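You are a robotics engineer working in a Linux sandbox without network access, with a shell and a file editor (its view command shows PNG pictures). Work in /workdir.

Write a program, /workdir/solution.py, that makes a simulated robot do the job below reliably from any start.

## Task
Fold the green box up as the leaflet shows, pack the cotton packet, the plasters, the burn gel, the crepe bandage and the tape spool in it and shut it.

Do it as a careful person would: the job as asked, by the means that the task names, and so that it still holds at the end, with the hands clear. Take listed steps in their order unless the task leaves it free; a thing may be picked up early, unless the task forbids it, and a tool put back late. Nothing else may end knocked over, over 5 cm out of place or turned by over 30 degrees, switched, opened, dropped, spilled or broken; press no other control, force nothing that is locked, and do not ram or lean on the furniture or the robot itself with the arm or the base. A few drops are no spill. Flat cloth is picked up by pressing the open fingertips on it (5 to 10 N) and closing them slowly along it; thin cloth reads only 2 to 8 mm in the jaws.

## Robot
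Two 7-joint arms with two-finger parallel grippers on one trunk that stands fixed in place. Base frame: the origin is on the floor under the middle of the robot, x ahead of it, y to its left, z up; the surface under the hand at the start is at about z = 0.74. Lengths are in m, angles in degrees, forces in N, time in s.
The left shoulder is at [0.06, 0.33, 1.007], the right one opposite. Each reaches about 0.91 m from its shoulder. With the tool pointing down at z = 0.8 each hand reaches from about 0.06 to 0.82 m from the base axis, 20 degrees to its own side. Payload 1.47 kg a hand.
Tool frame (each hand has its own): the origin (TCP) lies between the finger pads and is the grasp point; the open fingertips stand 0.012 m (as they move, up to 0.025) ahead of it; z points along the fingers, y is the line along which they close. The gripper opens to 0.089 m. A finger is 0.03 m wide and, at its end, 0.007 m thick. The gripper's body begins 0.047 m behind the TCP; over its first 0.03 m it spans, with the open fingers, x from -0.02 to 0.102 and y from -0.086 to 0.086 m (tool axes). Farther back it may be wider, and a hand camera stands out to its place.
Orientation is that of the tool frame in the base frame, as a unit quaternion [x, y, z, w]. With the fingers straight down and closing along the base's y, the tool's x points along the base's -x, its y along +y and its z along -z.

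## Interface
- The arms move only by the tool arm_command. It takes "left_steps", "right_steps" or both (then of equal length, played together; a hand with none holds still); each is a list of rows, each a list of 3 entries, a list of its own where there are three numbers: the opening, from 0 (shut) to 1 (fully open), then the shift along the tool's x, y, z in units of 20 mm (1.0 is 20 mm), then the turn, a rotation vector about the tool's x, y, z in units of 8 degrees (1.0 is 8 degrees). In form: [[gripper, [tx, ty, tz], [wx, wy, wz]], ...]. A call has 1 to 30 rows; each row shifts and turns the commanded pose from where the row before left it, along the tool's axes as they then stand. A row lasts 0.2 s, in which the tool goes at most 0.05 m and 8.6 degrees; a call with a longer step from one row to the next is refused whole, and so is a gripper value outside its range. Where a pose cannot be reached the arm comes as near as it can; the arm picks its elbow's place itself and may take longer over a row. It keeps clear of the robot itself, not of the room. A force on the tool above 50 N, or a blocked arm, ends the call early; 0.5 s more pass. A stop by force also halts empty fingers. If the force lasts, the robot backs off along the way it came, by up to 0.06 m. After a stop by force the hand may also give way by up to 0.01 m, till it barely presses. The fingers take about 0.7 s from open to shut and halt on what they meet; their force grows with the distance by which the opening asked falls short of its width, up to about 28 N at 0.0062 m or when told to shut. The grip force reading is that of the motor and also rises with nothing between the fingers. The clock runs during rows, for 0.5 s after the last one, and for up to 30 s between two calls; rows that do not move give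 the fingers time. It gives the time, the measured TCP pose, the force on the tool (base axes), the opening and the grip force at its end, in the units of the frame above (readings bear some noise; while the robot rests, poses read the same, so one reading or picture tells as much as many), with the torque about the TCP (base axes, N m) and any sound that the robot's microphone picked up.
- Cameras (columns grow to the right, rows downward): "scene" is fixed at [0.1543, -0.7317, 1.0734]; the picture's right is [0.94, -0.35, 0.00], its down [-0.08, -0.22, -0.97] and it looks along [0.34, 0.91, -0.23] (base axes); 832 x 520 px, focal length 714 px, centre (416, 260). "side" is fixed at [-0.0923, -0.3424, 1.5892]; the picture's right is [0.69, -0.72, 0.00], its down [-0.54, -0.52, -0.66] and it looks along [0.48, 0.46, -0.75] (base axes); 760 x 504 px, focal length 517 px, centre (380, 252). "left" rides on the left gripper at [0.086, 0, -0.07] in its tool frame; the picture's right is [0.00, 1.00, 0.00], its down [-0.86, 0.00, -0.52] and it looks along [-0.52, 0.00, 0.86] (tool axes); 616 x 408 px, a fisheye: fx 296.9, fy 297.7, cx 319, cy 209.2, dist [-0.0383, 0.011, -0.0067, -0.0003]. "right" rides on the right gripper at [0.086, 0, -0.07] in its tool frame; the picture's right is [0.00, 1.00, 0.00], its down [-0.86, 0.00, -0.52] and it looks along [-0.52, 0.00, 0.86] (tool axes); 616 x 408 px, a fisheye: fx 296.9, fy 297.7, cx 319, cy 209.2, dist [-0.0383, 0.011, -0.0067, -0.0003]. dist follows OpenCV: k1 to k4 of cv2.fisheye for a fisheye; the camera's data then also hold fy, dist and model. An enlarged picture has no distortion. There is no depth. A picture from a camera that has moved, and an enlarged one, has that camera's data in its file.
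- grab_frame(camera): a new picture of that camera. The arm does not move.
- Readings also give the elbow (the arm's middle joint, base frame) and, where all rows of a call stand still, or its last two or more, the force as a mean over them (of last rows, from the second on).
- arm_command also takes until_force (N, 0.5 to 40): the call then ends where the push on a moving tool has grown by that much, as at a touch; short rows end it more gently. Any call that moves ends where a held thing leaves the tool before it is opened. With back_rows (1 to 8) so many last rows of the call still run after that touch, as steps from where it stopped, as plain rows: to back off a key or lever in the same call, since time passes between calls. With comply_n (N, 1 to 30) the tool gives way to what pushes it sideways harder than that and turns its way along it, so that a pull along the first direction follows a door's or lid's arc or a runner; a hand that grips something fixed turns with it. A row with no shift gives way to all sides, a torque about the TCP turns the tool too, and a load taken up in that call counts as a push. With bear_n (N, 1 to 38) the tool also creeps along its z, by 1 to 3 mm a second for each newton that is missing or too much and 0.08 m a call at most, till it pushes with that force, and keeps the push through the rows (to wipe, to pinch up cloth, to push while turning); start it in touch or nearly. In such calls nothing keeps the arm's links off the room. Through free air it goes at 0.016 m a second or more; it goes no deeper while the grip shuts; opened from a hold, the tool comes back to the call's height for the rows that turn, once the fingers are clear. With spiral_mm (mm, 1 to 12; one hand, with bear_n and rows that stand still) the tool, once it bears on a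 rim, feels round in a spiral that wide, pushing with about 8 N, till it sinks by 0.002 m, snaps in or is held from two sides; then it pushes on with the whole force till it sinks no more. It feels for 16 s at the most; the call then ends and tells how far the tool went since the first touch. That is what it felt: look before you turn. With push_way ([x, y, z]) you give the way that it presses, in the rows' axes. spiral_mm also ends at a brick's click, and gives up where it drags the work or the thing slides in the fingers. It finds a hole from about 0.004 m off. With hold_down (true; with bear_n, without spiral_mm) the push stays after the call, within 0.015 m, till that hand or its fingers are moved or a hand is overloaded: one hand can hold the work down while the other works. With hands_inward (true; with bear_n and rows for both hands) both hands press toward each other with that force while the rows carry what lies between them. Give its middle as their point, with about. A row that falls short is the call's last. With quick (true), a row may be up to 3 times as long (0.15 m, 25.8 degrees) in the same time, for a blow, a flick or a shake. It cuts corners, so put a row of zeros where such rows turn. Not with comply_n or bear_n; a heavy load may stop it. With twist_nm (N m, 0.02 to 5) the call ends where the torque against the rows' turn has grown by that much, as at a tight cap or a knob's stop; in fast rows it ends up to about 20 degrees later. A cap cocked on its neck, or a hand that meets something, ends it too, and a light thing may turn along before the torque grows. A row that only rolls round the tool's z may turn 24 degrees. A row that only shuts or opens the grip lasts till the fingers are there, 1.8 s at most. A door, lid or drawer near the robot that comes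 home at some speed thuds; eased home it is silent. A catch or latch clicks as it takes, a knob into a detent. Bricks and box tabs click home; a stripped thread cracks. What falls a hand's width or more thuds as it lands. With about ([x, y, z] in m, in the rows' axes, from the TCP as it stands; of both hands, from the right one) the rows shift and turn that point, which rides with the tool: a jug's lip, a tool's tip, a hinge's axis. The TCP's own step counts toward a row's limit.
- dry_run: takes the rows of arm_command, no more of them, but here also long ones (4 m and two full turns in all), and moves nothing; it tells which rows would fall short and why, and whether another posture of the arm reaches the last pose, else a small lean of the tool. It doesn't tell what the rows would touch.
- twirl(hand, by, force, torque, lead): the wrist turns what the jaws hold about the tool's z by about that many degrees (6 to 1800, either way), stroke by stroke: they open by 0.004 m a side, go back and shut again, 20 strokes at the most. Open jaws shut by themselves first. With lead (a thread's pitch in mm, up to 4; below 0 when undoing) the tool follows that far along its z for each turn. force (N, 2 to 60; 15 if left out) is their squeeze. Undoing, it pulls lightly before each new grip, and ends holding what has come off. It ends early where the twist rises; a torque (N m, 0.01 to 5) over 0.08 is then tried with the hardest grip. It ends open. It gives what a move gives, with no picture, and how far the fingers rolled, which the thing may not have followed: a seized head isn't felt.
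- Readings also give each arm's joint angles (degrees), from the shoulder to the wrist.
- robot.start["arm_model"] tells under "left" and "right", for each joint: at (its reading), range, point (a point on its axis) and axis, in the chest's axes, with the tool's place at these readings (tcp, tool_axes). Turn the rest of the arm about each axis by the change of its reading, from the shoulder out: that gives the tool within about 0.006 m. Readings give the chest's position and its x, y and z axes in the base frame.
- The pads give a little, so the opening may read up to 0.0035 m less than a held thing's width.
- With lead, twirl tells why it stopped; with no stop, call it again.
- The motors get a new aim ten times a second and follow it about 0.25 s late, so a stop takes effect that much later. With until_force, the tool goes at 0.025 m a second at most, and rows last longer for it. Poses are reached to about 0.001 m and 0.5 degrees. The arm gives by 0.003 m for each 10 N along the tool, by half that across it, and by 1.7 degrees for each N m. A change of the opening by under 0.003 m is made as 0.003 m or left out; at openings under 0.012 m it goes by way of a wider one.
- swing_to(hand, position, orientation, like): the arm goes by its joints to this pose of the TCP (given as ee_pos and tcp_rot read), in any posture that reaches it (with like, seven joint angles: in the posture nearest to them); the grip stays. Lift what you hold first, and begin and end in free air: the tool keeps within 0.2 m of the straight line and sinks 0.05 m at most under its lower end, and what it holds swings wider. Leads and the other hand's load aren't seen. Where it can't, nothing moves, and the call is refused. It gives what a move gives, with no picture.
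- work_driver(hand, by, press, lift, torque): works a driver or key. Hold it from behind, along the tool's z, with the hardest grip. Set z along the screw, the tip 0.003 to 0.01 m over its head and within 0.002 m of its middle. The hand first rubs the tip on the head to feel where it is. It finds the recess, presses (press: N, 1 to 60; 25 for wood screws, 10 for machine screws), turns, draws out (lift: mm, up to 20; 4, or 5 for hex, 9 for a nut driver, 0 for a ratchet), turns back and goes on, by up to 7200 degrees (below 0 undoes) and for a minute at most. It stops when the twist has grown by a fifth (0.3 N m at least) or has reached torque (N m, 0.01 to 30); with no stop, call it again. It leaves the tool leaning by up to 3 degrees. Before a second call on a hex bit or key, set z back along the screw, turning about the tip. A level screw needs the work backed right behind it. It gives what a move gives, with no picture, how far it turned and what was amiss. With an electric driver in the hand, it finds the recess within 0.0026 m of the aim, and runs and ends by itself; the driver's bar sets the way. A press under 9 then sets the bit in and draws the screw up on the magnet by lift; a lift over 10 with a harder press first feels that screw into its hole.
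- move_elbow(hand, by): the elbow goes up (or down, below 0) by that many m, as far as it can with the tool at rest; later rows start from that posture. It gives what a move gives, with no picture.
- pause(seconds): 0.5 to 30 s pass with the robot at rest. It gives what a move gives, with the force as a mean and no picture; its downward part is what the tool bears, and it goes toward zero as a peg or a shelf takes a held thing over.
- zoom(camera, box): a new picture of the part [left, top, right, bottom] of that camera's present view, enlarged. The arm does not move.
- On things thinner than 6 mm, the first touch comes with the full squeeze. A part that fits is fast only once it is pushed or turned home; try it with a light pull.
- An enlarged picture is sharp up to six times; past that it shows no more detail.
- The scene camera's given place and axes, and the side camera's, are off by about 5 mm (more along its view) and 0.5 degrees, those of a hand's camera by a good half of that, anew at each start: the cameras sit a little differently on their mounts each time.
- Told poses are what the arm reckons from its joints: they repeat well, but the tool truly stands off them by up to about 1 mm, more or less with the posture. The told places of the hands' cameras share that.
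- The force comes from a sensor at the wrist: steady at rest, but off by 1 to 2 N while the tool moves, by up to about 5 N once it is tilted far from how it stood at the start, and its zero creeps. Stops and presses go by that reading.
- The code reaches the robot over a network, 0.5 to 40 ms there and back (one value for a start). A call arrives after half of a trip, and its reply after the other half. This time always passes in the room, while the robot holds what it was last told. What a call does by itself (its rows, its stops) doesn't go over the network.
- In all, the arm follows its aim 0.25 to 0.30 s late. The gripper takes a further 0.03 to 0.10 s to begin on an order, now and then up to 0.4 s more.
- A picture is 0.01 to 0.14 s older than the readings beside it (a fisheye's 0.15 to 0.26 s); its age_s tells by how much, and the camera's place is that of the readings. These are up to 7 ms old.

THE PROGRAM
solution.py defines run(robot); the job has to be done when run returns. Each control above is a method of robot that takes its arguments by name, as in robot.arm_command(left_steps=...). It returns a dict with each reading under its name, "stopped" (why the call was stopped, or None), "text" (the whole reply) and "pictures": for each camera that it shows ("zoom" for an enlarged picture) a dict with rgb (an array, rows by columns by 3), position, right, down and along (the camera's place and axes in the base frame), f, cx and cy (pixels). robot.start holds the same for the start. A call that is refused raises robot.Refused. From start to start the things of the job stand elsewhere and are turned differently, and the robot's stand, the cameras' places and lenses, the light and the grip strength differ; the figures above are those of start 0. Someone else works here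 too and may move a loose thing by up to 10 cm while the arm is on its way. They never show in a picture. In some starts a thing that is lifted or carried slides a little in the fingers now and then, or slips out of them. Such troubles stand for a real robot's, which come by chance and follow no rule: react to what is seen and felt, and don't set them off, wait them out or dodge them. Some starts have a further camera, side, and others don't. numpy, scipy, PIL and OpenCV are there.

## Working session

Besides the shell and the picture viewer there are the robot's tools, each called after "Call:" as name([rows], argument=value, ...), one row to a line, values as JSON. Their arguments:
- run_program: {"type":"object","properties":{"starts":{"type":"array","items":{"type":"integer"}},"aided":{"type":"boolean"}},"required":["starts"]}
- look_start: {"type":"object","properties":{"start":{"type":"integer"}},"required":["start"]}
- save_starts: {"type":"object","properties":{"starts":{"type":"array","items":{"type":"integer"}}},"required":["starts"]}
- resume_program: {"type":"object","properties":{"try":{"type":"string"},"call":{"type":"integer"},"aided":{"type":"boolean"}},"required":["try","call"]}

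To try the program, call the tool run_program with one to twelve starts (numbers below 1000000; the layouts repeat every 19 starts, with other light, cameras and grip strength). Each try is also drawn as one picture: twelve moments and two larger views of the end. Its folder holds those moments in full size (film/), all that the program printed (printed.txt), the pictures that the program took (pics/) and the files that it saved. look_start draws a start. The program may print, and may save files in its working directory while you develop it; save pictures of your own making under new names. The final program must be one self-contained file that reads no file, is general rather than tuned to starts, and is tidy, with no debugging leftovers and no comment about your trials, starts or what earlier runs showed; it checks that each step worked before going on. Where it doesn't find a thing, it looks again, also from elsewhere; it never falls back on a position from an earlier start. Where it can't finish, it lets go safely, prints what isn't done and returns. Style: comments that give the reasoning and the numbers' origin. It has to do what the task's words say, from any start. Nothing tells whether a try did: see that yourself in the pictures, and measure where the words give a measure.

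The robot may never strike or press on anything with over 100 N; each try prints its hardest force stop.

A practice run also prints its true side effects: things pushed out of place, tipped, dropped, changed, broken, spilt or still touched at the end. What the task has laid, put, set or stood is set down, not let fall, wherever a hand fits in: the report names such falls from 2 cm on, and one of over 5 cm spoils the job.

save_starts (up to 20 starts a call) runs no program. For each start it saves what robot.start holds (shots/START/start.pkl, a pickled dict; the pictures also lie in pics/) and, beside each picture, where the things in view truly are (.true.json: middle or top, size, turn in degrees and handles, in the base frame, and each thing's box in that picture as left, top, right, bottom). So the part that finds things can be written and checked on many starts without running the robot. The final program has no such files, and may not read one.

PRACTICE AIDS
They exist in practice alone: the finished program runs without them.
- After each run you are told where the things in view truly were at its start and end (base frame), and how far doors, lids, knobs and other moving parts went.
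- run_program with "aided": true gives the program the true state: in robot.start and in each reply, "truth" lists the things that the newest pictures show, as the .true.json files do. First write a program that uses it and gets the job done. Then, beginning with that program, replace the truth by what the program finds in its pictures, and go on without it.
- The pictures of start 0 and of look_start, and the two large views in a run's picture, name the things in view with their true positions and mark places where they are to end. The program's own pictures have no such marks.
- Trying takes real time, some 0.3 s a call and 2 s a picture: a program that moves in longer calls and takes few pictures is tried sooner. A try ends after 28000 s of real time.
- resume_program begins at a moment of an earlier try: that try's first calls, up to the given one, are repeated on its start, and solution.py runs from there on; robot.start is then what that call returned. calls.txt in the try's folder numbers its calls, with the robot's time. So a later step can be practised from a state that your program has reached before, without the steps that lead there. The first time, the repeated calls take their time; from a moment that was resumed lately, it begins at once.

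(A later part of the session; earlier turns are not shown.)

```bash
cd /workdir && cat src/p6_fold.py
```

```text
# ---------------------------------------------------------------------------------------------------------------
# Folding. A crease keeps about two thirds of what it is bent beyond 11 degrees, so a wall that is to stand
# upright by itself is bent to about 160 degrees and held there for a while. The pads grip the card too well to
# slide on it, so every fingertip follows the arc of the spot that it touches.

# Places (x, y, yaw) to which the box is brought so that both arms reach the panels that come next.
PLACE = ("x", "y", "yaw")
FOR_SIDES, FOR_FRONT, FOR_BACK, FOR_PACKING = (400, 205, -14), (435, 175, -7), (265, 195, -2), (390, 155, 0)


class Crease:
    """Poses for the pad of an open hand's outer finger, in the upright plane across a crease."""

    def __init__(self, point, bearing, yaw):
        self.point, self.out, self.yaw = np.array(point), heading(bearing), yaw
        self.outer = np.sign(tool_axes(yaw)[:2, 1] @ self.out)

    def pad(self, out, z, lean=3, opening=OPEN):
        return pose(*(self.point + self.out * out), z, self.yaw, lean * self.out, opening, (0, self.outer * opening / 2, 0))


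def front_point(wall, top, distance):
    """(u, z) of the point that far beyond the front wall's upper crease, with its two creases at these angles."""
    return np.array([-HALF_DEPTH, CARD / 2]) + (WALL * heading(wall) + distance * heading(wall + top)) * (-1, 1)


def tipped_point(u, z, angle):
    """(u, z) of a point of the tray when the tray is tipped up about the back wall's crease."""
    return np.array([HALF_DEPTH, CARD / 2]) + about_z(-angle)[:2, :2] @ (u - HALF_DEPTH, z - CARD / 2)


def far_pad(u, z, lean, opening, v=0):
    """The left hand with its jaws along u, leaning toward the robot, and the tip of its far pad at (u, z)."""
    return pose(u, v, z, 270, (-lean, 0), opening, (0, opening / 2, 0))


class Folder(Bench):
    def insist(self, what, step, *arguments, tries=4):
        """Repeat a step, which returns whether its result is right, till it is."""
        for _ in range(tries):
            try:
                if step != self.bring and not self.is_in_place():
                    self.bring(self.place)
                if step(*arguments):
                    return
                print(f"Not right yet: {what}.")
            except Mishap as mishap:
                print(f"Trouble with {what}: {mishap}")
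                self.withdraw()
        raise GiveUp(f"{what} failed")

    def withdraw(self):
        """Release whatever the jaws pinch, lift both hands straight up, and set the arms' postures anew."""
        loose = {hand: shifted(self.here(hand), opening=min(self.arms.width(hand) + 12, OPEN)) for hand in HANDS}
        height = max(self.safe_height() + 50, 220)  # a swing may sink by 50 mm
        for hand, start in loose.items():
            with suppress(Mishap):
                self.move(hand, start)
        for hand in sorted(HANDS, key=lambda each: -loose[each][2]):  # the hand that holds the card down goes last
            with suppress(Mishap):
                self.move(hand, shifted(loose[hand], z=max(height - loose[hand][2], 0)), speed=100)
        for hand in sorted(HANDS, key=lambda each: -each * loose[each][1]):
            self.arms.swing(hand, overview(440, 290, -30, height, AHEAD)[hand])

    def check(self, doubts=()):
        """Lift both hands off the card and look at what it does by itself."""
        self.travel({hand: self.aim(hand) for hand in HANDS})
        self.look(doubts)

    def bring(self, place, lower=False):
        """Move the box to a place, by its right side once that stands."""
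        self.place = place
        return self.slide_box(lower) if self.state["right side"] > 80 else self.drag_blank()

    def take_along(self, hands):
        """Move the hands that have hold of the box so that the box comes to its place."""
        held, ways = {hand: self.aim(hand) for hand in hands}, {hand: [] for hand in hands}
        for between in blend([self.state[key] for key in PLACE], self.place, 4):
            self.state.update(zip(PLACE, between))
            for hand in hands:
                ways[hand].append(self.to_base(held[hand]))
        self.arms.move(ways, speed=80, turn=15, carrying=True)

    def drag_blank(self):
        """The fingertips grip the card better than the table does, and two hands far apart can turn it as well."""
        contacts = {LEFT: pose(160, 50, CARD, OUTWARD), RIGHT: pose(-20, -120 if self.state["right side"] < 5 else -20, CARD, -AHEAD)}
        self.approach({hand: shifted(contact, z=12) for hand, contact in contacts.items()}, anywhere=True)
        for hand, contact in contacts.items():
            self.hold(hand, contact, 8)
        self.take_along(HANDS)
        for hand in HANDS:
            self.let_go(hand)
        self.check()
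        return self.is_in_place(0.6)

    def slide_box(self, lower=False):
        """Slide the box to its place by its standing right side; with lower, turn a tipped tray back onto its floor."""
        def grip(angle, opening=0):
            u, z = tipped_point(0, 32, angle)  # on a tipped tray the hand leans 15 degrees less, to keep its camera off the lid
            return pose(u, -HALF_WIDTH, z, -AHEAD, (angle - 15 * self.state["tipped"], 0), opening)

        tip = self.state["back wall"] * self.state["tipped"]
        self.approach({LEFT: watching(LEFT), RIGHT: grip(tip, 32)}, anywhere=True)
        self.move(RIGHT, grip(tip))
        self.take_along([RIGHT])
        if lower and tip:
            self.move(RIGHT, [grip(a) for a in np.linspace(tip, 0, 5)[1:]], speed=60, turn=20, carrying=True)
            self.state["tipped"] = 0
            self.expect({"back wall": 39})
            self.expect({"lid": 0}, 1)
        self.move(RIGHT, shifted(self.aim(RIGHT), opening=32))
        self.check()
        return self.is_in_place(0.5)

    def lift_edge(self, hand, crease, length, angle, push):
        """Raise a flat panel by friction: a pad presses its cut edge toward the crease and rises with it.

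        No fingertip gets under card that lies flat. Returns the radius at which the pad is aimed in the end.
        """
        for _ in range(4):
            radius, reached = length - 6, 0
            self.move(hand, [crease.pad(length + 8, 12), crease.pad(length + 8, -1.5), crease.pad(radius, -1.5),
                             crease.pad(radius, 3)], speed=40)
            for step in (np.degrees(3 / length), *np.linspace(0, angle, 5)[1:]):
                pressed = self.force(hand) @ (*(crease.out * cosd(reached)), sind(reached))
                if pressed < 2 and reached > 5:
                    break
                radius, reached = max(length - 24, radius - np.clip(0.6 * (push - pressed), -2, 5)), step
                sag = np.clip(self.aim(hand)[2] - self.here(hand)[2], 0, 5)
                self.move(hand, crease.pad(radius * cosd(step), radius * sind(step) + sag), speed=40)
            if self.force(hand)[:2] @ crease.out > 2 and reached == angle:
                return radius
            self.move(hand, [crease.pad(*(length + 8) * heading(reached)), crease.pad(length + 8, 0.6 * length * sind(reached)),
                             crease.pad(length + 8, 8)], speed=100)
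        raise Mishap("the card's edge slips off the pad")

    def loosen(self, hand, crease, length, angle, push):
        """Lift a panel and let it down again: its edge then stays about a fingertip's height off the table."""
        radius = self.lift_edge(hand, crease, length, angle, push)
        way = [crease.pad(*r * heading(share * angle)) for share, r in ((0.75, radius + 6), (0.5, length - 2), (0.3, length + 3))]
        self.move(hand, [*way, crease.pad(length + 7, 8)], speed=40)

    def bend_up(self, name, hand, crease, length, contact, lift, bend, seconds):
        """Fold a panel up from the table to the angle bend, while the other hand presses at contact."""
        self.approach({hand: crease.pad(length + 8, 15), -hand: shifted(contact, z=17)})
        self.hold(-hand, contact, 27)
        if self.state[name] < 15:
            self.loosen(hand, crease, length, lift, 10)
        # From 120 degrees on, a side's ears wedge on the flat card and must be given time to yield.
        angles = [a for a in (*range(10, 120, 15), *range(120, 180, 3)) if a < bend] + [bend]
        arc = [crease.pad(*(0.78 * length * heading(a) + (0, CARD / 2)), np.interp(a, [0, 30], [25, 30]),
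                          np.interp(a, [50, 110], [OPEN, 30])) for a in angles]
        self.expect({name: 0.65 * (bend - 15)}, 5)
        self.move(hand, [crease.pad(length + 5, 5, 25), *arc], speed=60)
        self.arms.pause(seconds)
        self.move(hand, [crease.pad(-20, length - 8, 30, 30), crease.pad(20, length + 11, 20, 30)], speed=80)
        self.let_go(-hand)

    def raise_side(self, hand):
        name, ears = f"{SIDE[hand]} side", [f"{SIDE[hand]} {end} ear" for end in ("front", "back")]
        contact = pose(0, -55 if hand == LEFT else 35, CARD, -hand * OUTWARD, (0, -hand * 21))
        self.bend_up(name, hand, Crease((0, hand * HALF_WIDTH), hand * 90, hand * AHEAD), SIDE_WALL, contact, 42, 163, 10)
        self.expect(dict.fromkeys(ears, -35), 5)  # bending a side so far splays its ears outward
        self.check([{name: a, **dict.fromkeys(ears, e)} for a in range(0, 121, 10) for e in (0, -35)])
        return 80 < self.state[name] < 110

    def swing_ear(self, hand, end, contact, force):
        """Sweep an ear inward with the shut fingers, 46 mm from its upright crease; end is -1 in front, 1 behind."""
        def beside(angle):
            along, behind = heading(angle) * (end, -hand), heading(angle)[::-1] * (end, hand)
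            tips = np.array([end * EAR_HINGE, hand * (HALF_WIDTH + 1.2)]) + 46 * along + 16.5 * behind
            return pose(*tips, 10, hand * AHEAD, 8 * behind)  # 16.5 mm is the radius of the shut fingers

        name = f"{SIDE[hand]} {'back' if end > 0 else 'front'} ear"
        self.approach({hand: beside(-60), -hand: shifted(contact, z=17)})
        self.hold(-hand, contact, force)
        self.move(hand, [beside(a) for a in np.linspace(-45, 168, 15)], speed=80)
        self.arms.pause(1)
        self.move(hand, [beside(a) for a in np.linspace(150, 80, 4)], speed=100)
        self.let_go(-hand)
        self.expect({name: 89}, 4)
        if end < 0:
            self.expect({f"{SIDE[hand]} side": 86}, 4)
        self.check([{name: a} for a in range(-45, 76, 15)])
        return self.state[name] > 70

    def fold_front_ear(self, hand):
        return self.swing_ear(hand, -1, pose(30, -hand * 33, CARD, -hand * OUTWARD, (5, -hand * 20)), 20)

    def fold_back_ear(self, hand):
        if hand == LEFT:
            return self.swing_ear(hand, 1, pose(160, -70, CARD, -AHEAD, (0, -15)), 27)
        return self.swing_ear(hand, 1, pose(215, 45, CARD, OUTWARD, (0, 21)), 27)

    def square_sides(self):
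        """Folding the ears has pushed the sides outward, which lifts the ears into the inner wall's way."""
        def beside(v):
            return {hand: pose(0, hand * (v + 15), 30, 90 + 180 * hand, (0, 4 * hand), OPEN) for hand in HANDS}

        self.approach(beside(HALF_WIDTH + 19))
        self.move_both(beside(HALF_WIDTH), speed=30)
        self.move_both(beside(HALF_WIDTH + 14))
        self.expect({"left side": 91, "right side": 91}, 4)
        self.check()
        return all(87 < self.state[f"{SIDE[hand]} side"] < 100 for hand in HANDS)

    FLOOR_HOLD = pose(55, -25, CARD, -90, (22, -10))  # the right hand, leaning away from the front wall
    FRONT, STRIP = Crease((-HALF_DEPTH, 0), 180, 270), WALL_TOP + INNER_WALL
    FRONT_DOUBTS = [{"front wall": a, "wall top": b} for a in range(0, 91, 10) for b in range(0, 111, 12)]

    def front_edge(self):
        return front_point(self.state["front wall"], self.state["wall top"], self.STRIP)

    def lift_front(self):
        """Curl the front strip up by its edge, so far that the edge stays a finger's length over the table."""
        length = WALL + self.STRIP

        def at_edge(wall, top, back=0):
            u, z = front_point(wall, top, self.STRIP - 2.5)
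            return self.FRONT.pad(-HALF_DEPTH - u - 4 + back, z - 2)  # 4 mm deep keeps the pad pressing

        self.approach({LEFT: self.FRONT.pad(length + 7, 15), RIGHT: shifted(self.FLOOR_HOLD, z=17)})
        self.hold(RIGHT, self.FLOOR_HOLD, 27)
        self.loosen(LEFT, self.FRONT, length, 32, 10)
        self.lift_edge(LEFT, self.FRONT, length, 26, 8)
        self.expect({"front wall": 17, "wall top": 22}, 6)
        self.move(LEFT, [at_edge(*w) for w in ((16, 42), (22, 55), (36, 52))], speed=40)
        self.arms.pause(2)
        self.move(LEFT, [at_edge(22, 40, 4), at_edge(17, 25, 18)], speed=80)
        self.let_go(RIGHT)
        self.check(self.FRONT_DOUBTS)
        return self.front_edge()[1] > 35

    def crease_front(self):
        """Push the strip near its edge: the front wall rises till it meets the ears, then the rest folds over."""
        def pushing(wall, top, back=0):
            lean, opening = np.interp(wall + top, [90, 150], [3, 15]), np.interp(wall + top, [90, 150], [OPEN, 30])
            if wall + top < 90:  # the strip still overhangs, so its edge bears on the pad
                u, z = front_point(wall, top, self.STRIP) - (0, 12)
            else:
                u, z = front_point(wall, top, self.STRIP - 12)
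            return self.FRONT.pad(-HALF_DEPTH - u + back, z, lean, opening)

        wall, top = self.state["front wall"], self.state["wall top"]
        self.approach({LEFT: pushing(wall, top, 14), RIGHT: shifted(self.FLOOR_HOLD, z=17)})
        self.hold(RIGHT, self.FLOOR_HOLD, 27)
        wall, top = self.state["front wall"], self.state["wall top"] + 10  # under load the upper creases give by 10
        self.expect({"front wall": 50, "wall top": 40}, 6)
        self.move(LEFT, [*(pushing(a, top) for a in np.linspace(wall + 5, 91, 8)),
                         *(pushing(91, b) for b in np.linspace(top, 80, 6)[1:])], speed=50, turn=20)
        self.arms.pause(4)
        self.move(LEFT, [pushing(80, 68), pushing(65, 55), pushing(50, 40, 4), pushing(50, 40, 16)], speed=80)
        self.let_go(RIGHT)
        self.check(self.FRONT_DOUBTS)
        return self.state["front wall"] > 38 and self.state["wall top"] > 28

    def roll_front(self):
        """Roll the inner wall over the ears, pinch it flat against the front wall and press its tabs home."""
        def rolling(wall, bend, lean, radius):
            """The far fingertip on the inner wall, with the two upper creases bent by that much together."""
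            top = np.interp(bend, [0, 77, 102, 146], [0, 67, 72, 98])  # the first crease's share
            u, z = front_point(wall, top, WALL_TOP) + about_z(-wall - bend)[:2, :2] @ (-radius, -CARD / 2)
            if wall + bend + lean < 180:  # the back of the tip touches, 7 mm nearer to the edge than its pad
                return pose(u - 7 * cosd(wall + bend), 0, z + 7 * sind(wall + bend), 270, (-lean, 0), 64, (0, 32 + 7, 0))
            span = u + HALF_DEPTH + CARD / 2  # the near finger stays just outside the front wall
            return far_pad(u, z, lean, max(span / cosd(lean), span * cosd(lean) + (z - 54) * sind(lean)) + 2)

        def at_rest():
            return self.state["front wall"], self.state["wall top"] + self.state["inner wall"]

        self.approach({LEFT: shifted(rolling(*at_rest(), 10, 39), u=-14, z=4), RIGHT: shifted(self.FLOOR_HOLD, z=17)})
        self.hold(RIGHT, self.FLOOR_HOLD, 27)
        wall, bend = at_rest()
        way = [rolling(*w) for w in np.linspace((wall, bend, 10, 39), (91, bend + 16, 25, 42), 7)]
        way += [rolling(91, b, np.interp(b, [75, 110, 130, 152], [25, 14, 4, -6]), 42) for b in np.linspace(bend + 24, 158, 11)]
        self.move(LEFT, way, speed=40, turn=20)

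        # Pinched low down, the tabs are driven over the floor to their slots; pinched higher, they jam on it.
        z = min(self.here(LEFT)[2], 18)
        for u, lean in ((-68, 6), (-71, 3), (-73, 0)):
            self.move(LEFT, pose(u, 0, z, 270, (lean, 0)), speed=25, turn=15)
        flat = self.arms.width(LEFT) < 13  # three layers of card; a jammed wall reads 16 or more

        # The inner finger keeps the wall pressed flat while the jaws open, and drags it down into the slots.
        u, _, z = self.here(LEFT)[:3] + (0.1 * self.force(LEFT)[0], 0, 0)
        self.move(LEFT, [pose(u - 3.5, 0, z, 270, opening=4), pose(u - 6.5, 0, z, 270, opening=15)], speed=15)
        self.move(LEFT, pose(u - 6.5, 0, z - 7, 270, opening=15), speed=20)
        self.move(LEFT, pose(u, 0, z - 3, 270, opening=26))
        self.move(LEFT, pose(u, 0, 66, 270, opening=26))
        if flat:
            self.move(LEFT, [pose(u, 0, 66, 270), pose(u, 0, 62, 270)])
            self.move(LEFT, pose(u + 2, 0, WALL - 8, 270), speed=30)  # 11 mm under the wall's top makes about 27 N
        self.let_go(LEFT)
        self.let_go(RIGHT)
        self.expect({"front wall": 90, "wall top": 92, "inner wall": 87})
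        self.expect({"left side": 91, "right side": 91}, 1)
        self.check([{"front wall": 51, "wall top": a, "inner wall": b} for a, b in ((40, 0), (45, 15), (55, 35), (55, 60))])
        return flat and self.state["front wall"] > 82

    def tip_tray(self):
        """Fold the back crease by tipping the tray up, so that lid and wings still lie flat for their turn."""
        def against(angle, depth):
            u, z = tipped_point(-HALF_DEPTH - CARD / 2 + depth, 33, angle)
            return pose(u, -45, z, -AHEAD, (-4, -min(15, angle / 4)), OPEN, (15, 0, 0))

        contact = pose(215, 45, CARD, OUTWARD, (0, 21))
        self.approach({LEFT: shifted(contact, z=17), RIGHT: against(0, -10)})
        self.hold(LEFT, contact, 27)
        self.move(RIGHT, against(0, 4), speed=60)
        self.move(RIGHT, [against(a, np.interp(a, [50, 89], [4, 2])) for a in np.linspace(0, 89, 10)], speed=60)
        self.arms.pause(8)
        self.move(RIGHT, [against(*w) for w in ((80, 2), (70, 1), (60, 0), (52, -2), (52, -25))], speed=60)
        self.let_go(LEFT)
        self.state["tipped"] = 1
        self.expect({"back wall": 42})
        self.check([{"back wall": a} for a in range(0, 61, 6)])
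        return self.state["back wall"] > 30

    def raise_wing(self, hand):
        name = f"{SIDE[hand]} wing"
        contact = pose(215, -65 if hand == LEFT else 45, CARD, -hand * OUTWARD, (0, -hand * 21))
        self.bend_up(name, hand, Crease((215, hand * WING_HINGE), hand * 90, hand * AHEAD), WING, contact, 48, 154, 10)
        self.check([{name: a} for a in range(0, 121, 10)])
        return 87 < self.state[name] < 105  # a wing that leans outward would land on the side wall

    def raise_flap(self):
        """Only to about 55 degrees: its spring against the inner wall is all that will keep the lid shut."""
        contact = pose(195, -38, CARD, -OUTWARD, (-5, -20))
        self.bend_up("flap", LEFT, Crease((FLAP_HINGE, 38), 0, 270), FLAP, contact, 48, 105, 1)
        self.check([{"flap": a} for a in range(0, 91, 10)])
        return self.state["flap"] > 42

    def fold(self):
        """The leaflet's steps, up to where the lid goes down."""
        self.insist("bringing the blank into reach", self.bring, FOR_SIDES)
        for hand in HANDS:
            self.insist(f"raising the {SIDE[hand]} side", self.raise_side, hand)
        self.insist("bringing the front into reach", self.bring, FOR_FRONT)
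        for hand in (RIGHT, LEFT):
            self.insist(f"folding in the {SIDE[hand]} front ear", self.fold_front_ear, hand)
        self.insist("squaring the sides", self.square_sides)
        self.insist("lifting the front strip", self.lift_front)
        self.insist("creasing the front wall", self.crease_front)
        self.insist("locking the inner wall", self.roll_front)
        self.insist("bringing the back into reach", self.bring, FOR_BACK)
        for hand in HANDS:
            self.insist(f"folding in the {SIDE[hand]} back ear", self.fold_back_ear, hand)
        self.insist("folding the back wall", self.tip_tray)
        for hand in HANDS:
            self.insist(f"raising the {SIDE[hand]} wing", self.raise_wing, hand)
        self.insist("creasing the flap", self.raise_flap)
        self.insist("setting the tray down", self.bring, FOR_PACKING, True)
```

```bash
cd /workdir && cat src/p2_vision.py src/p3_goods.py dev/harness.py; cat sm.py st.sh mv.sh last.sh ed.py
```

```text
# ---------------------------------------------------------------------------------------------------------------
# Seeing the box: its model is fitted to the outline of the green in the hand cameras' pictures.

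# How far a hand camera may sit off its told place (along its axes) and be turned (about them), as told.
MOUNT_SPREAD = (3.0, 3.0, 4.0, 0.4, 0.4, 0.4)
MOUNTS = {(hand, k): spread for hand in HANDS for k, spread in enumerate(MOUNT_SPREAD)}


def sample(image, pixels):
    """The image at a grid of pixel positions; zero outside it."""
    return cv2.remap(image, np.clip(pixels, -9, 9999).astype(np.float32), None, cv2.INTER_LINEAR)


class View:
    """A hand camera's picture, with what is green in it and what the hands hide."""

    def __init__(self, hand, picture, hand_poses, grey=None):
        self.hand = hand
        self.eye = np.asarray(picture["position"]) * 1000
        self.axes = np.array([picture["right"], picture["down"], picture["along"]])
        self.centre = np.array([picture["cx"], picture["cy"]]) - 0.5
        self.focal = np.array([picture["f"], picture["fy"]])
        self.distortion = picture["dist"]
        self.clear = 1 - self.hidden(picture["rgb"].shape[:2], hand_poses).astype(np.float32)

        # Most pale pixels show the grey table, which gives the colour cast and the exposure: it becomes 1, 1, 1.
        rgb = cv2.GaussianBlur(picture["rgb"].astype(np.float32), (0, 0), 0.8)
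        pale = rgb[(rgb.min(2) > 0.7 * rgb.max(2)) & (rgb.min(2) > 50)]
        self.grey = grey if grey is not None else np.median(pale, axis=0) if len(pale) else np.float32(128)
        self.rgb = rgb / self.grey

        # The card has about 0.4 of its green in red and 0.65 in blue, in light and shade alike.
        red, green, blue = self.rgb.transpose(2, 0, 1)
        self.excess = np.maximum(np.minimum(green - red, 2 * (green - blue)), 0)
        self.green = self.excess / (green + 0.06)
        card, other = self.green > 0.2, (self.green < 0.1) & (green > 0.25)
        self.vote = (card.astype(np.float32) - other) * self.clear

    def bent(self, angle):
        """The fisheye's radius, in focal lengths, for a ray that far off its axis (radians)."""
        return angle * np.polyval([*self.distortion[::-1], 1], np.minimum(angle, 1.4) ** 2)

    def hidden(self, shape, hand_poses, step=4, margin=3):
        """The pixels whose rays meet a hand, with a margin for the camera's unknown mounting error."""
        flat = (np.mgrid[step / 2:shape[0]:step, step / 2:shape[1]:step][::-1].transpose(1, 2, 0) - self.centre) / self.focal
        radius = np.linalg.norm(flat, axis=2, keepdims=True) + 1e-9
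        angles = np.linspace(0, 1.6, 80)
        angle = np.interp(radius, self.bent(angles), angles)
        rays = np.dstack([flat / radius * np.sin(angle), np.cos(angle)]) @ self.axes
        hit = np.zeros(rays.shape[:2], bool)
        for hand, pose in hand_poses.items():
            axes, blocks = tool_axes(*pose[3:6]), hand_blocks(pose[6])
            eye, along = (self.eye - pose[:3]) @ axes, rays @ axes + 1e-9
            for low, high in blocks[:CAMERA_BLOCK] if hand == self.hand else blocks:
                a, b = (low - margin - eye) / along, (high + margin - eye) / along
                hit |= np.maximum(a, b).min(2) > np.maximum(np.minimum(a, b).max(2), 0)
        return cv2.resize(hit.astype(np.float32), shape[::-1]) > 0

    def project(self, points, state):
        mount = np.array([state[self.hand, k] for k in range(6)])
        local = ((points - self.eye) @ self.axes.T - mount[:3]) @ rotation(mount[3:])
        radius = np.linalg.norm(local[..., :2], axis=-1, keepdims=True) + 1e-9
        return self.centre + self.focal * local[..., :2] / radius * self.bent(np.arctan2(radius, local[..., 2:]))

    def outlines(self, state):
        """The panels' outlines in the picture, one after another in one array."""
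        return self.project(np.vstack(list(faces(state, self.eye).values())), state)

    def cover(self, outlines):
        """The pixels that the box covers; the seams between its faces are closed."""
        mask = np.zeros(self.clear.shape, np.uint8)
        for outline in np.split(outlines, PANEL_ENDS[:-1]):
            cv2.fillPoly(mask, [np.round(outline * 8).astype(np.int32)], 1, shift=3)
        return cv2.morphologyEx(mask, cv2.MORPH_CLOSE, np.ones((5, 5), np.uint8)).astype(np.float32)


PANEL_ENDS = np.cumsum([len(outline) for outline in OUTLINES.values()])
NEXT_POINT = np.concatenate([np.roll(part, -1) for part in np.split(np.arange(PANEL_ENDS[-1]), PANEL_ENDS[:-1])])


def edge_middles(outlines):
    return (outlines + outlines[NEXT_POINT]) / 2


def match_edges(view, state, reach):
    """Look up to reach pixels across the model's silhouette for the place where the green ends.

    Returns the pieces of outline that are in plain view, their normals, the places found, and which were found.
    """
    outlines = view.outlines(state)
    cover, middles, along = view.cover(outlines), edge_middles(outlines), outlines[NEXT_POINT] - outlines
    normals = along[:, ::-1] * (1, -1) / (np.linalg.norm(along, axis=1, keepdims=True) + 1e-9)

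    def across(image, offsets):
        return sample(image, middles[:, None] + normals[:, None] * np.asarray(offsets, float)[:, None])

    # Of a panel that is seen edge-on, the brown cut edge shows rather than a face, so keep away from it.
    clear = view.clear.copy()
    for (name, (axes, origin)), outline in zip(panel_frames(state).items(), np.split(outlines, PANEL_ENDS[:-1])):
        sight = axes[:, :2] @ OUTLINES[name].mean(0) + origin - view.eye
        if abs(sight @ axes[:, 2]) < 0.12 * np.linalg.norm(sight):
            cv2.polylines(clear, [np.round(outline).astype(np.int32)], True, 0, 5)

    behind, ahead = across(cover, [-2, 2]).T
    normals *= np.sign(behind - ahead)[:, None]
    in_view = (np.abs(behind - ahead) > 0.7) & (across(clear, [-5, 0, 5]).min(1) > 0.99)
    in_view &= across(view.rgb[..., 1].copy(), [4])[:, 0] > 0.12  # black is outside the lens's circle

    offsets = np.arange(-reach, reach + 0.1, 0.25)
    fall = across(view.excess, offsets - 1) - across(view.excess, offsets + 1)
    fall *= (across(view.green, offsets - 2) > 0.2) & (across(view.green, offsets + 3) < 0.15)
    fall *= across(clear, offsets + 2) * np.exp(-(offsets / reach) ** 2 / 2)
    near_peak = np.abs(offsets - offsets[fall.argmax(1), None]) < 2
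    weight = np.maximum(fall - 0.7 * fall.max(1, keepdims=True), 0) * near_peak
    places = middles + normals * (weight @ offsets / (weight.sum(1) + 1e-9))[:, None]
    return np.flatnonzero(in_view), normals[in_view], places[in_view], fall.max(1)[in_view] > 0.01


def fit(views, state, spreads, reaches=(16, 12, 8, 6, 5, 5)):
    """Adjust the entries named in spreads (each with its expected error) till the outlines agree.

    Gauss-Newton with Cauchy weights, so that a panel that stands otherwise than thought does not drag the rest.
    Returns the new state and the share of the visible silhouette that lies within two pixels of a green edge.
    """
    keys, scale = list(spreads), np.array(list(spreads.values()))
    start, change = np.array([state[key] for key in keys], float), np.zeros(len(spreads))

    def changed(by):
        return {**state, **dict(zip(keys, start + by * scale))}

    def misses(by):
        return np.concatenate([((edge_middles(view.outlines(changed(by)))[pieces] - places) * normals).sum(1)
                               for view, (pieces, normals, places, _) in zip(views, matches)])

    for reach in reaches:
        matches = [match_edges(view, changed(change), reach) for view in views]
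        found = np.concatenate([match[3] for match in matches])
        if found.sum() < 30:
            return state, 0.0
        miss = misses(change)
        slopes = np.array([(misses(change + 0.001 * unit) - miss) / 0.001 for unit in np.eye(len(keys))])
        step = np.zeros(len(keys))
        for _ in range(5):
            weighted = slopes * found / (1 + ((miss + step @ slopes) / (reach / 6)) ** 2)
            step = -np.linalg.solve(weighted @ slopes.T + np.eye(len(keys)), weighted @ miss + change)
        change = change + step
    return changed(change), float(np.mean(found & (np.abs(misses(change)) < 2)))


def table_grid(xs, ys, z):
    """Points of a level plane, x along the columns and y along the rows."""
    x, y = np.meshgrid(xs, ys)
    return np.dstack([x, y, np.full(x.shape, z)])


def search_place(views, state, turns, cell=4.0):
    """The place and yaw, anywhere in reach, at which the model's silhouette covers most green and least else.

    Picture and silhouette are both laid out on the table's plane, where moving the box only shifts the pattern.
    That is exact for the flat blank and near enough for a standing one, which gains by a second round.
    """
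    span = np.arange(-360, 361, cell)
    xs, ys = np.arange(150, 701, cell), np.arange(-300, 501, cell)
    field = table_grid(np.arange(xs[0] + span[0], xs[-1] + span[-1] + 1, cell),
                       np.arange(ys[0] + span[0], ys[-1] + span[-1] + 1, cell), state["table"])
    scores = np.zeros((len(turns), len(ys), len(xs)))
    for view in views:
        pattern = np.zeros((len(span), len(span)), np.float32)
        for face in faces(state, view.eye).values():
            rays = face - view.eye
            shadow = view.eye[:2] + rays[:, :2] * (state["table"] - view.eye[2]) / np.minimum(rays[:, 2:], -1)
            cv2.fillPoly(pattern, [np.round((shadow - (state["x"], state["y"]) - span[0]) / cell).astype(np.int32)], 1)
        votes = sample(view.vote, view.project(field, state))
        for score, turn in zip(scores, turns):
            turned = cv2.warpAffine(pattern, cv2.getRotationMatrix2D((len(span) // 2,) * 2, -turn, 1), pattern.shape)
            score += cv2.matchTemplate(votes, turned, cv2.TM_CCORR)
    turn, row, column = np.unravel_index(scores.argmax(), scores.shape)
    return {**state, "x": xs[column], "y": ys[row], "yaw": state["yaw"] + turns[turn]}


def search_angles(views, state, others):
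    """The state, or one of the other guesses at some creases' angles if its silhouette matches clearly better."""
    guesses = [state, *({**state, **other} for other in others)]
    scores = np.array([sum((view.cover(view.outlines(guess)) * view.vote).sum() for view in views) for guess in guesses])
    scores[0] += 150  # pixels: a thin line along an edge is no evidence
    return guesses[scores.argmax()]


# ---------------------------------------------------------------------------------------------------------------
# Seeing the goods: the pattern of each one's top is matched in a picture laid out on the plane of that top.

BOARD = 9.0  # the thickness of the board that the goods lie on; each pick checks it by touch

# Colours as (hue, its tolerance, least and most saturation, least brightness against the table's).
BLUE, ORANGE, RED = (223, 25, 0.25, 1, 0.85), (14, 10, 0.43, 1, 0.85), (353, 11, 0.4, 1, 0.72)
TAN, WHITE = (34, 28, 0.1, 0.26, 0.25), (0, 360, -1, 0.22, 1.15)


class Good(NamedTuple):
    length: float
    width: float
    height: float
    colour: tuple
    band: float  # the share of the top's width that has this colour, along one edge or round the rim
    level: float  # the height at which its outline shows: less than its own if its flanks look like its top
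    give: float  # how far under its width the jaws are set: more for soft goods, which hold less at first
    slot: tuple  # where it is set down in the box: u, v and the hand's yaw

    def is_round(self):
        return self.length == self.width


# The long goods lie side by side in front, 7 mm clear of the inner wall for the lid's flap, the round ones behind.
# A finger takes up 17 mm, so pads keep 21 mm off the side walls, and behind they turn away from the gel's end.
GOODS = {
    "cotton packet": Good(77, 51, 24, BLUE, 0.35, 20, 5, (-21, 46, -180)),
    "plasters": Good(70, 42, 20, ORANGE, 0.35, 20, 3, (-24, -51, -180)),
    "burn gel": Good(94, 28, 22, RED, 0.35, 22, 3, (-11, -6, -170)),
    "crepe bandage": Good(42, 42, 25, TAN, 1.0, 21, 6, (46, 49, 12)),
    "tape spool": Good(48, 48, 18, BLUE, 0.48, 18, 3, (43, -49, -20)),
}


def likeness(hsv, colour):
    """From 0 to 1, how well each pixel has this colour."""
    hue, tolerance, pale, full, dim = colour
    off = np.abs((hsv[..., 0] - hue + 180) % 360 - 180)
    margins = ((tolerance - off) / 6, (hsv[..., 1] - pale) / 0.06, (full - hsv[..., 1]) / 0.06, (hsv[..., 2] - dim) / 0.25)
    return np.clip(np.array(margins) + 0.5, 0, 1).prod(0).astype(np.float32)


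def patterns(good, turn, cell):
    """(colour, weights) pairs that reward the colour where the top has it and fine it in a 5 mm seam around."""
    span = np.arange(-(good.length // cell * 0.6 // 1) - 4, good.length // cell * 0.6 // 1 + 5) * cell
    along, across, _ = (table_grid(span, span, 0) @ about_z(turn)).transpose(2, 0, 1)
    if good.is_round():
        outside = np.hypot(along, across) - good.width / 2
        parts = [(good.colour, (outside < 0) & (outside >= -good.band * good.width / 2), 1.0)]
    else:
        outside = np.maximum(np.abs(along) - good.length / 2, np.abs(across) - good.width / 2)
        band = (outside < 0) & (across < (good.band - 0.5) * good.width)
        parts = [(good.colour, band, 0.7), (WHITE, (outside < 0) & ~band, 0.5)]
    result = []
    for colour, region, weight in parts:
        seam = (outside < 5) & ~region
        result.append((colour, np.float32(weight * (region / region.sum() - 0.7 * seam / seam.sum()))))
    return result


def match_good(view, state, good, floor, centre, reach, cell, turns):
    """The best (score, x, y, turn) for a good that stands at height floor within reach of centre."""
    count = int(reach / cell) + len(patterns(good, 0, cell)[0][1]) // 2
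    span = np.arange(-count, count + 1) * cell
    pixels = view.project(table_grid(centre[0] + span, centre[1] + span, state["table"] + floor + good.level), state)
    hsv = cv2.cvtColor(sample(view.rgb, pixels), cv2.COLOR_RGB2HSV)
    maps = {colour: likeness(hsv, colour) for colour in (good.colour, WHITE)}
    turns = turns[:1] if good.is_round() else turns
    scores = np.array([sum(cv2.matchTemplate(maps[colour], weights, cv2.TM_CCORR)
                           for colour, weights in patterns(good, turn, cell)) for turn in turns])
    # The peak can be flat-topped, so take the middle of its top.
    best = np.array(np.unravel_index(scores.argmax(), scores.shape))
    top = np.argwhere(scores > scores.max() - 0.02)
    turn, row, column = top[(np.abs(top - best) <= (3, 6, 6)).all(1)].mean(0)
    return (scores.max(), centre[0] + (column - int(reach / cell)) * cell, centre[1] + (row - int(reach / cell)) * cell,
            np.interp(turn, range(len(turns)), turns))


def find_good(view, state, good, floor, centre, reach):
    """A coarse match over the whole area and all turns, then a fine one round its result."""
    _, x, y, turn = match_good(view, state, good, floor, centre, reach, 2.0, np.arange(-180, 180, 8.0))
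    return match_good(view, state, good, floor, (x, y), 8, 0.8, turn + np.arange(-10, 11, 2.0))




# ======================= development harness =======================
import json, time
LOG=open('log.txt','w'); MOVES=open('moves.txt','w'); STEPS=open('steps.txt','w'); LOOKS=open('looks.txt','w')
RESUME=None; STOP_AFTER=None; TRIES=None; SNAP=(); ERR=None
def fmt(*a): return ' '.join(str(np.round(x,1).tolist()) if isinstance(x,(np.ndarray,float,np.floating)) else str(x) for x in a).replace(', ',',').replace('-0.0,','0,').replace('.0,',',').replace('.0]',']')
def log(*a): print(fmt(*a),file=LOG,flush=True); print(fmt(*a),file=MOVES,flush=True)
_print=print
def print(*a,**k):
    _print(*a,**k)
    if 'file' not in k: log('>>',*[str(x)[:200] for x in a])
AB=lambda n:''.join(w[0] for w in n.split()).upper() if ' ' in n else n.upper()
TN=lambda n:'green box '+n.replace('wing','lid wing').replace('flap','lid flap')
def plain(x):
    if isinstance(x,dict): return {k:plain(v) for k,v in x.items()}
    if isinstance(x,(list,tuple)): return type(x)(plain(v) for v in x)
    return x.tolist() if hasattr(x,'tolist') else x
class Spy:
    def __init__(s,r): s.r=r; s.start=r.start; s.Refused=r.Refused; s.n=0; s.T={}; s.seen={}; s.job=None; s.note(r.start); s.low={}; s.moved={}
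    def note(s,r):
        for t in r.get('truth',[]):
            o=s.T.get(t['name'])
            if o and 'centre' in t and 'centre' in o and (t['name'] in GOODS or t['name'] in ('goods board',)):
                d=np.subtract(t['centre'],o['centre'])*1000
                if np.abs(d).max()>12: _print(fmt('   moved',t['name'],d,t.get('tilt')),file=MOVES,flush=True)
            s.T[t['name']]=t; s.seen[t['name']]=s.n
    def __getattr__(s,name):
        def call(**k):
            r=getattr(s.r,name)(**k); s.n+=1; s.note(r); j=s.job
            if name in('arm_command','swing_to') and j:
                old=j.arms.reading; j.arms.reading=r; out=[]
                for h in HANDS:
                    q=np.array(r[SIDE[h]+'_joint angles']); m=np.minimum(q-[-175,-116,-175,-3,-175,-95,-175],np.array([175,118,175,181,175,178,175])-q)
                    a=j.arms.aim[h]; j.arms.aim[h]=np.r_[a[:6],k[SIDE[h]+'_steps'][-1][0]*OPEN if SIDE[h]+'_steps' in k else a[6]]
                    if SIDE[h]+'_steps' in k or k.get('hand')==SIDE[h]: out+=[SIDE[h][0].upper(),j.here(h)[:3],'F',j.force(h),f"g{j.arms.width(h):.1f}/{r[SIDE[h]+'_grasp_force']}",'J'+str(q.round().astype(int).tolist())]
                    elif np.abs(j.force(h)).max()>3: out+=['other',j.force(h),'J'+str(q.round().astype(int).tolist())]
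                    j.arms.aim[h]=a
                    if (m<[12,12,12,2,12,12,12]).any() and s.low.get(h)!=j.k: s.low[h]=j.k; log('JOINT',s.n,SIDE[h],q.round())
                j.arms.reading=old
                for n in PANELS:
                    t=s.T.get(TN(n),{}).get('now')
                    if t is not None and abs(t-s.moved.get(n,0))>2.5: out.append(f'{AB(n)}={t:.0f}'); s.moved[n]=t
                t=s.T.get('green box',{})
                if 'centre' in t:
                    b=np.r_[np.array(t['centre'])*1000-(0,0,741),t['yaw']+90]
                    if np.abs(b-s.moved.get('box',0)).max()>1.5: out+=['box',b]; s.moved['box']=b
                _print(fmt(f'#{s.n}',r['clock'],*out,(r['stopped'] or '')[11:70]),file=MOVES,flush=True)
            if r.get('heard'): log('   heard',s.n,r['heard'])
            return r
        return call
_view=Arms.view
def view(s,hand,grey=None):
    v=_view(s,hand,grey); v.n=s.robot.n; v.poses={h:s.measured(h) for h in HANDS}; j=s.robot.job
    _print(repr(plain(dict(n=v.n,hand=hand,k=j.k,poses=v.poses,state=j.state,creases=j.creases,eye=v.eye,truth={n:{**t,'age':v.n-s.robot.seen[n]} for n,t in s.robot.T.items()}))),file=LOOKS,flush=True)
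    return v
Arms.view=view
_fit=fit; AGREE=[0]
def fit(*a,**k):
    r=_fit(*a,**k); AGREE[0]=r[1]; return r
class Done(Exception): pass
class Dev(Packer):
    k=0
    def report(s,tag):
        r=s.arms.robot; T=r.T; st=s.state; out=[]; fr=panel_frames(st)
        if 'green box' in T and 'centre' in T['green box']:
            E=[fr['floor'][1]-np.array(T['green box']['centre'])*1000] if r.n-r.seen['green box']<4 else []
            for n in ('back wall','front wall','left side','right side')[:1 if st['tipped'] else 4]:
                if r.n-r.seen.get(TN(n),-9)<4 and 'pivot' in T[TN(n)]: E.append(fr[n][0][:,:2]@PANELS[n][1]+fr[n][1]-np.array(T[TN(n)]['pivot'])*1000)
            if E: out+=['err',np.r_[np.mean(E,0)[:2],st['yaw']-T['green box']['yaw']-90]]
        for n in PANELS:
            t=T.get(TN(n),{}).get('now') if r.n-r.seen.get(TN(n),-9)<4 else None
            if abs(st[n]-s.la.get(n,0))>4 or (t is not None and abs(t-st[n])>4): out.append(f"{AB(n)}={st[n]:.0f}"+(f"({t:.0f})" if t is not None else '')); s.la[n]=st[n]
        log(' ',tag,r.n,np.array([st['x'],st['y'],st['yaw']]).round(),f'q{AGREE[0]:.2f}',*out)
    def look(s,*a,**k):
        try: super().look(*a,**k)
        finally: s.report('look')
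        if ERR is not None:
            for key,e in zip(('x','y','yaw'),ERR): s.state[key]+=e
    def find_blank(s):
        if RESUME: return
        super().find_blank(); s.report('blank'); log('  mounts',np.array([s.state[k] for k in MOUNTS]))
    def travel(s,g):
        if not RESUME or s.k>=RESUME['k']: super().travel(g)
    def snap(s,name,cams=('scene','side'),rad=220):
        r=s.arms.robot; ims=[]
        for c in cams:
            try: p=r.start['pictures'].get(c) or r.grab_frame(camera=c)['pictures'][c]
            except r.Refused: continue
            d=s.to_base(pose(30,0,40,0))[:3]/1000-p['position']; z=d@p['along']
            x,y=p['cx']+p['f']*(d@p['right'])/z,p['cy']+p['f']*(d@p['down'])/z; q=p['f']*rad/1000/z; H,W=p['rgb'].shape[:2]
            i=r.zoom(camera=c,box=[int(b) for b in (max(x-q,0),max(y-q*.7,0),min(x+q,W),min(y+q*.7,H))])['pictures']['zoom']['rgb']
            ims.append(cv2.resize(i,(int(i.shape[1]*400/i.shape[0]),400),interpolation=cv2.INTER_AREA))
        cv2.imwrite(f's{r.n:03d}_{name}.jpg',((np.hstack(ims)[...,::-1]/255.)**0.65*255).astype(np.uint8))
    def insist(s,what,step,*a,**k):
        s.k+=1
        if RESUME and s.k<RESUME['k']: return
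        if STOP_AFTER and s.k>STOP_AFTER: raise Done
        extra={n:v for n,v in vars(s).items() if n not in('arms','views','la','k','grey')}
        _print(repr(plain(dict(k=s.k,what=what,n=s.arms.robot.n,aim=s.arms.aim,zero=s.arms.zero,extra=extra))),file=STEPS,flush=True)
        log(s.k,what,'#%d'%s.arms.robot.n,'t%.0f'%s.arms.reading['clock'])
        if TRIES: k['tries']=TRIES
        try: super().insist(what,step,*a,**k)
        except GiveUp: s.snap('fail'); raise
        if s.k in SNAP: s.snap(str(s.k))
_run=run; _Packer=Packer
def run(robot):
    global Packer
    spy=Spy(robot)
    def make(r):
        j=Dev(r); j.la={}; spy.job=j
        if RESUME:
            vars(j).update(RESUME['extra']); spy.n=RESUME['n']
            j.arms.aim={h:np.array(v) for h,v in RESUME['aim'].items()}; j.arms.zero={h:np.array(v) for h,v in RESUME['zero'].items()}
        return j
    Packer=make; t0=time.time()
    try: _run(spy)
    except Done: pass
    log('end',spy.n,'real %.0f'%(time.time()-t0))
"""sm.py run : one compact summary per start"""
import sys,glob,re,numpy as np
for d in sorted(glob.glob(f'/workdir/runs/{sys.argv[1]}*'),key=lambda d:int(d.split('start')[1])):
    L=open(d+'/log.txt').read().split('\n'); k=0; out=[]; E=[]; Q=[]
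    for l in L:
        if m:=re.match(r'(\d+) \w',l): k=int(m[1])
        if m:=re.search(r'(\d+) \[.*?\] q([\d.]+)(?: err (\[.*?\]))?',l):
            Q.append((float(m[2]),int(m[1])))
            if m[3]: e=eval(m[3]); E.append((round(float(np.hypot(*e[:2])),1),int(m[1])))
        if l.startswith('JOINT'): out.append(f'{k}:J'+l[6:].replace('left','L').replace('right','R').replace(' ',''))
        elif l.startswith('>>') and 'folded,packed' not in l: out.append(f'{k}:'+l[3:15])
        elif 'heard' in l and not (k==10 and 'click,click' in l): out.append(f'{k}:'+l.strip())
    print(d.split('_')[-1],'OK' if any('folded,packed' in l for l in L) else 'FAIL','err',np.mean([e[0] for e in E]).round(1) if E else '',max(E,default=''),'q',min(Q,default=''),L[-2],*out)
#!/bin/bash
# st.sh run step [lines]: the moves of one step
d=$(ls -d /workdir/runs/$1* | head -1); awk -v k=$2 '/^[0-9]+ /{on=($1==k)} on' $d/moves.txt | sed 's/ J\[[^]]*\]//g; s/^\(#[0-9]*\) [0-9.]* /\1 /' | cut -c1-200 | head -${3:-100}
#!/bin/bash
# mv.sh run from to [j]
d=$(ls -d /workdir/runs/$1* | head -1); awk -v a=$2 -v b=$3 '/^#/{n=substr($1,2)+0} n>=a&&n<=b' $d/moves.txt | if [ -z "$4" ]; then sed 's/ J\[[^]]*\]//g'; else cat; fi | cut -c1-230
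#!/bin/bash
d=$(ls -d /workdir/runs/* | tail -1); echo $d; cat $d/log.txt;  ls $d/s*.jpg >/dev/null 2>&1 && python3 /workdir/mont.py /tmp/a.png ${1:-1} ${2:-1200} $d/s*.jpg
"""usage in python: from ed import sub; sub('p6',old,new)"""
import glob
def sub(part,old,new,count=1):
    f=glob.glob(f'/workdir/src/{part}*.py')[0] if part[0]=='p' else part
    s=open(f).read(); assert s.count(old)>=1,('missing',old[:60]); assert count!=1 or s.count(old)==1,('many',old[:60])
    open(f,'w').write(s.replace(old,new))
def redef(part,name,new):
    """replace a def (method or function) by new text"""
    import re
    f=glob.glob(f'/workdir/src/{part}*.py')[0]; s=open(f).read()
    m=re.search(rf'^( *)def {name}\(.*?\n(?=\n+(?! {{0,}}\n) {{0,4}}\S|\Z)' if re.search(rf'^    def {name}\(',s,re.M) else rf'^()def {name}\(.*?\n(?=\n+\S|\n*\Z)',s,re.M|re.S)
    tail=s[m.end():] or '\n\n'
    open(f,'w').write(s[:m.start()]+new.strip('\n')+'\n'+tail)
```

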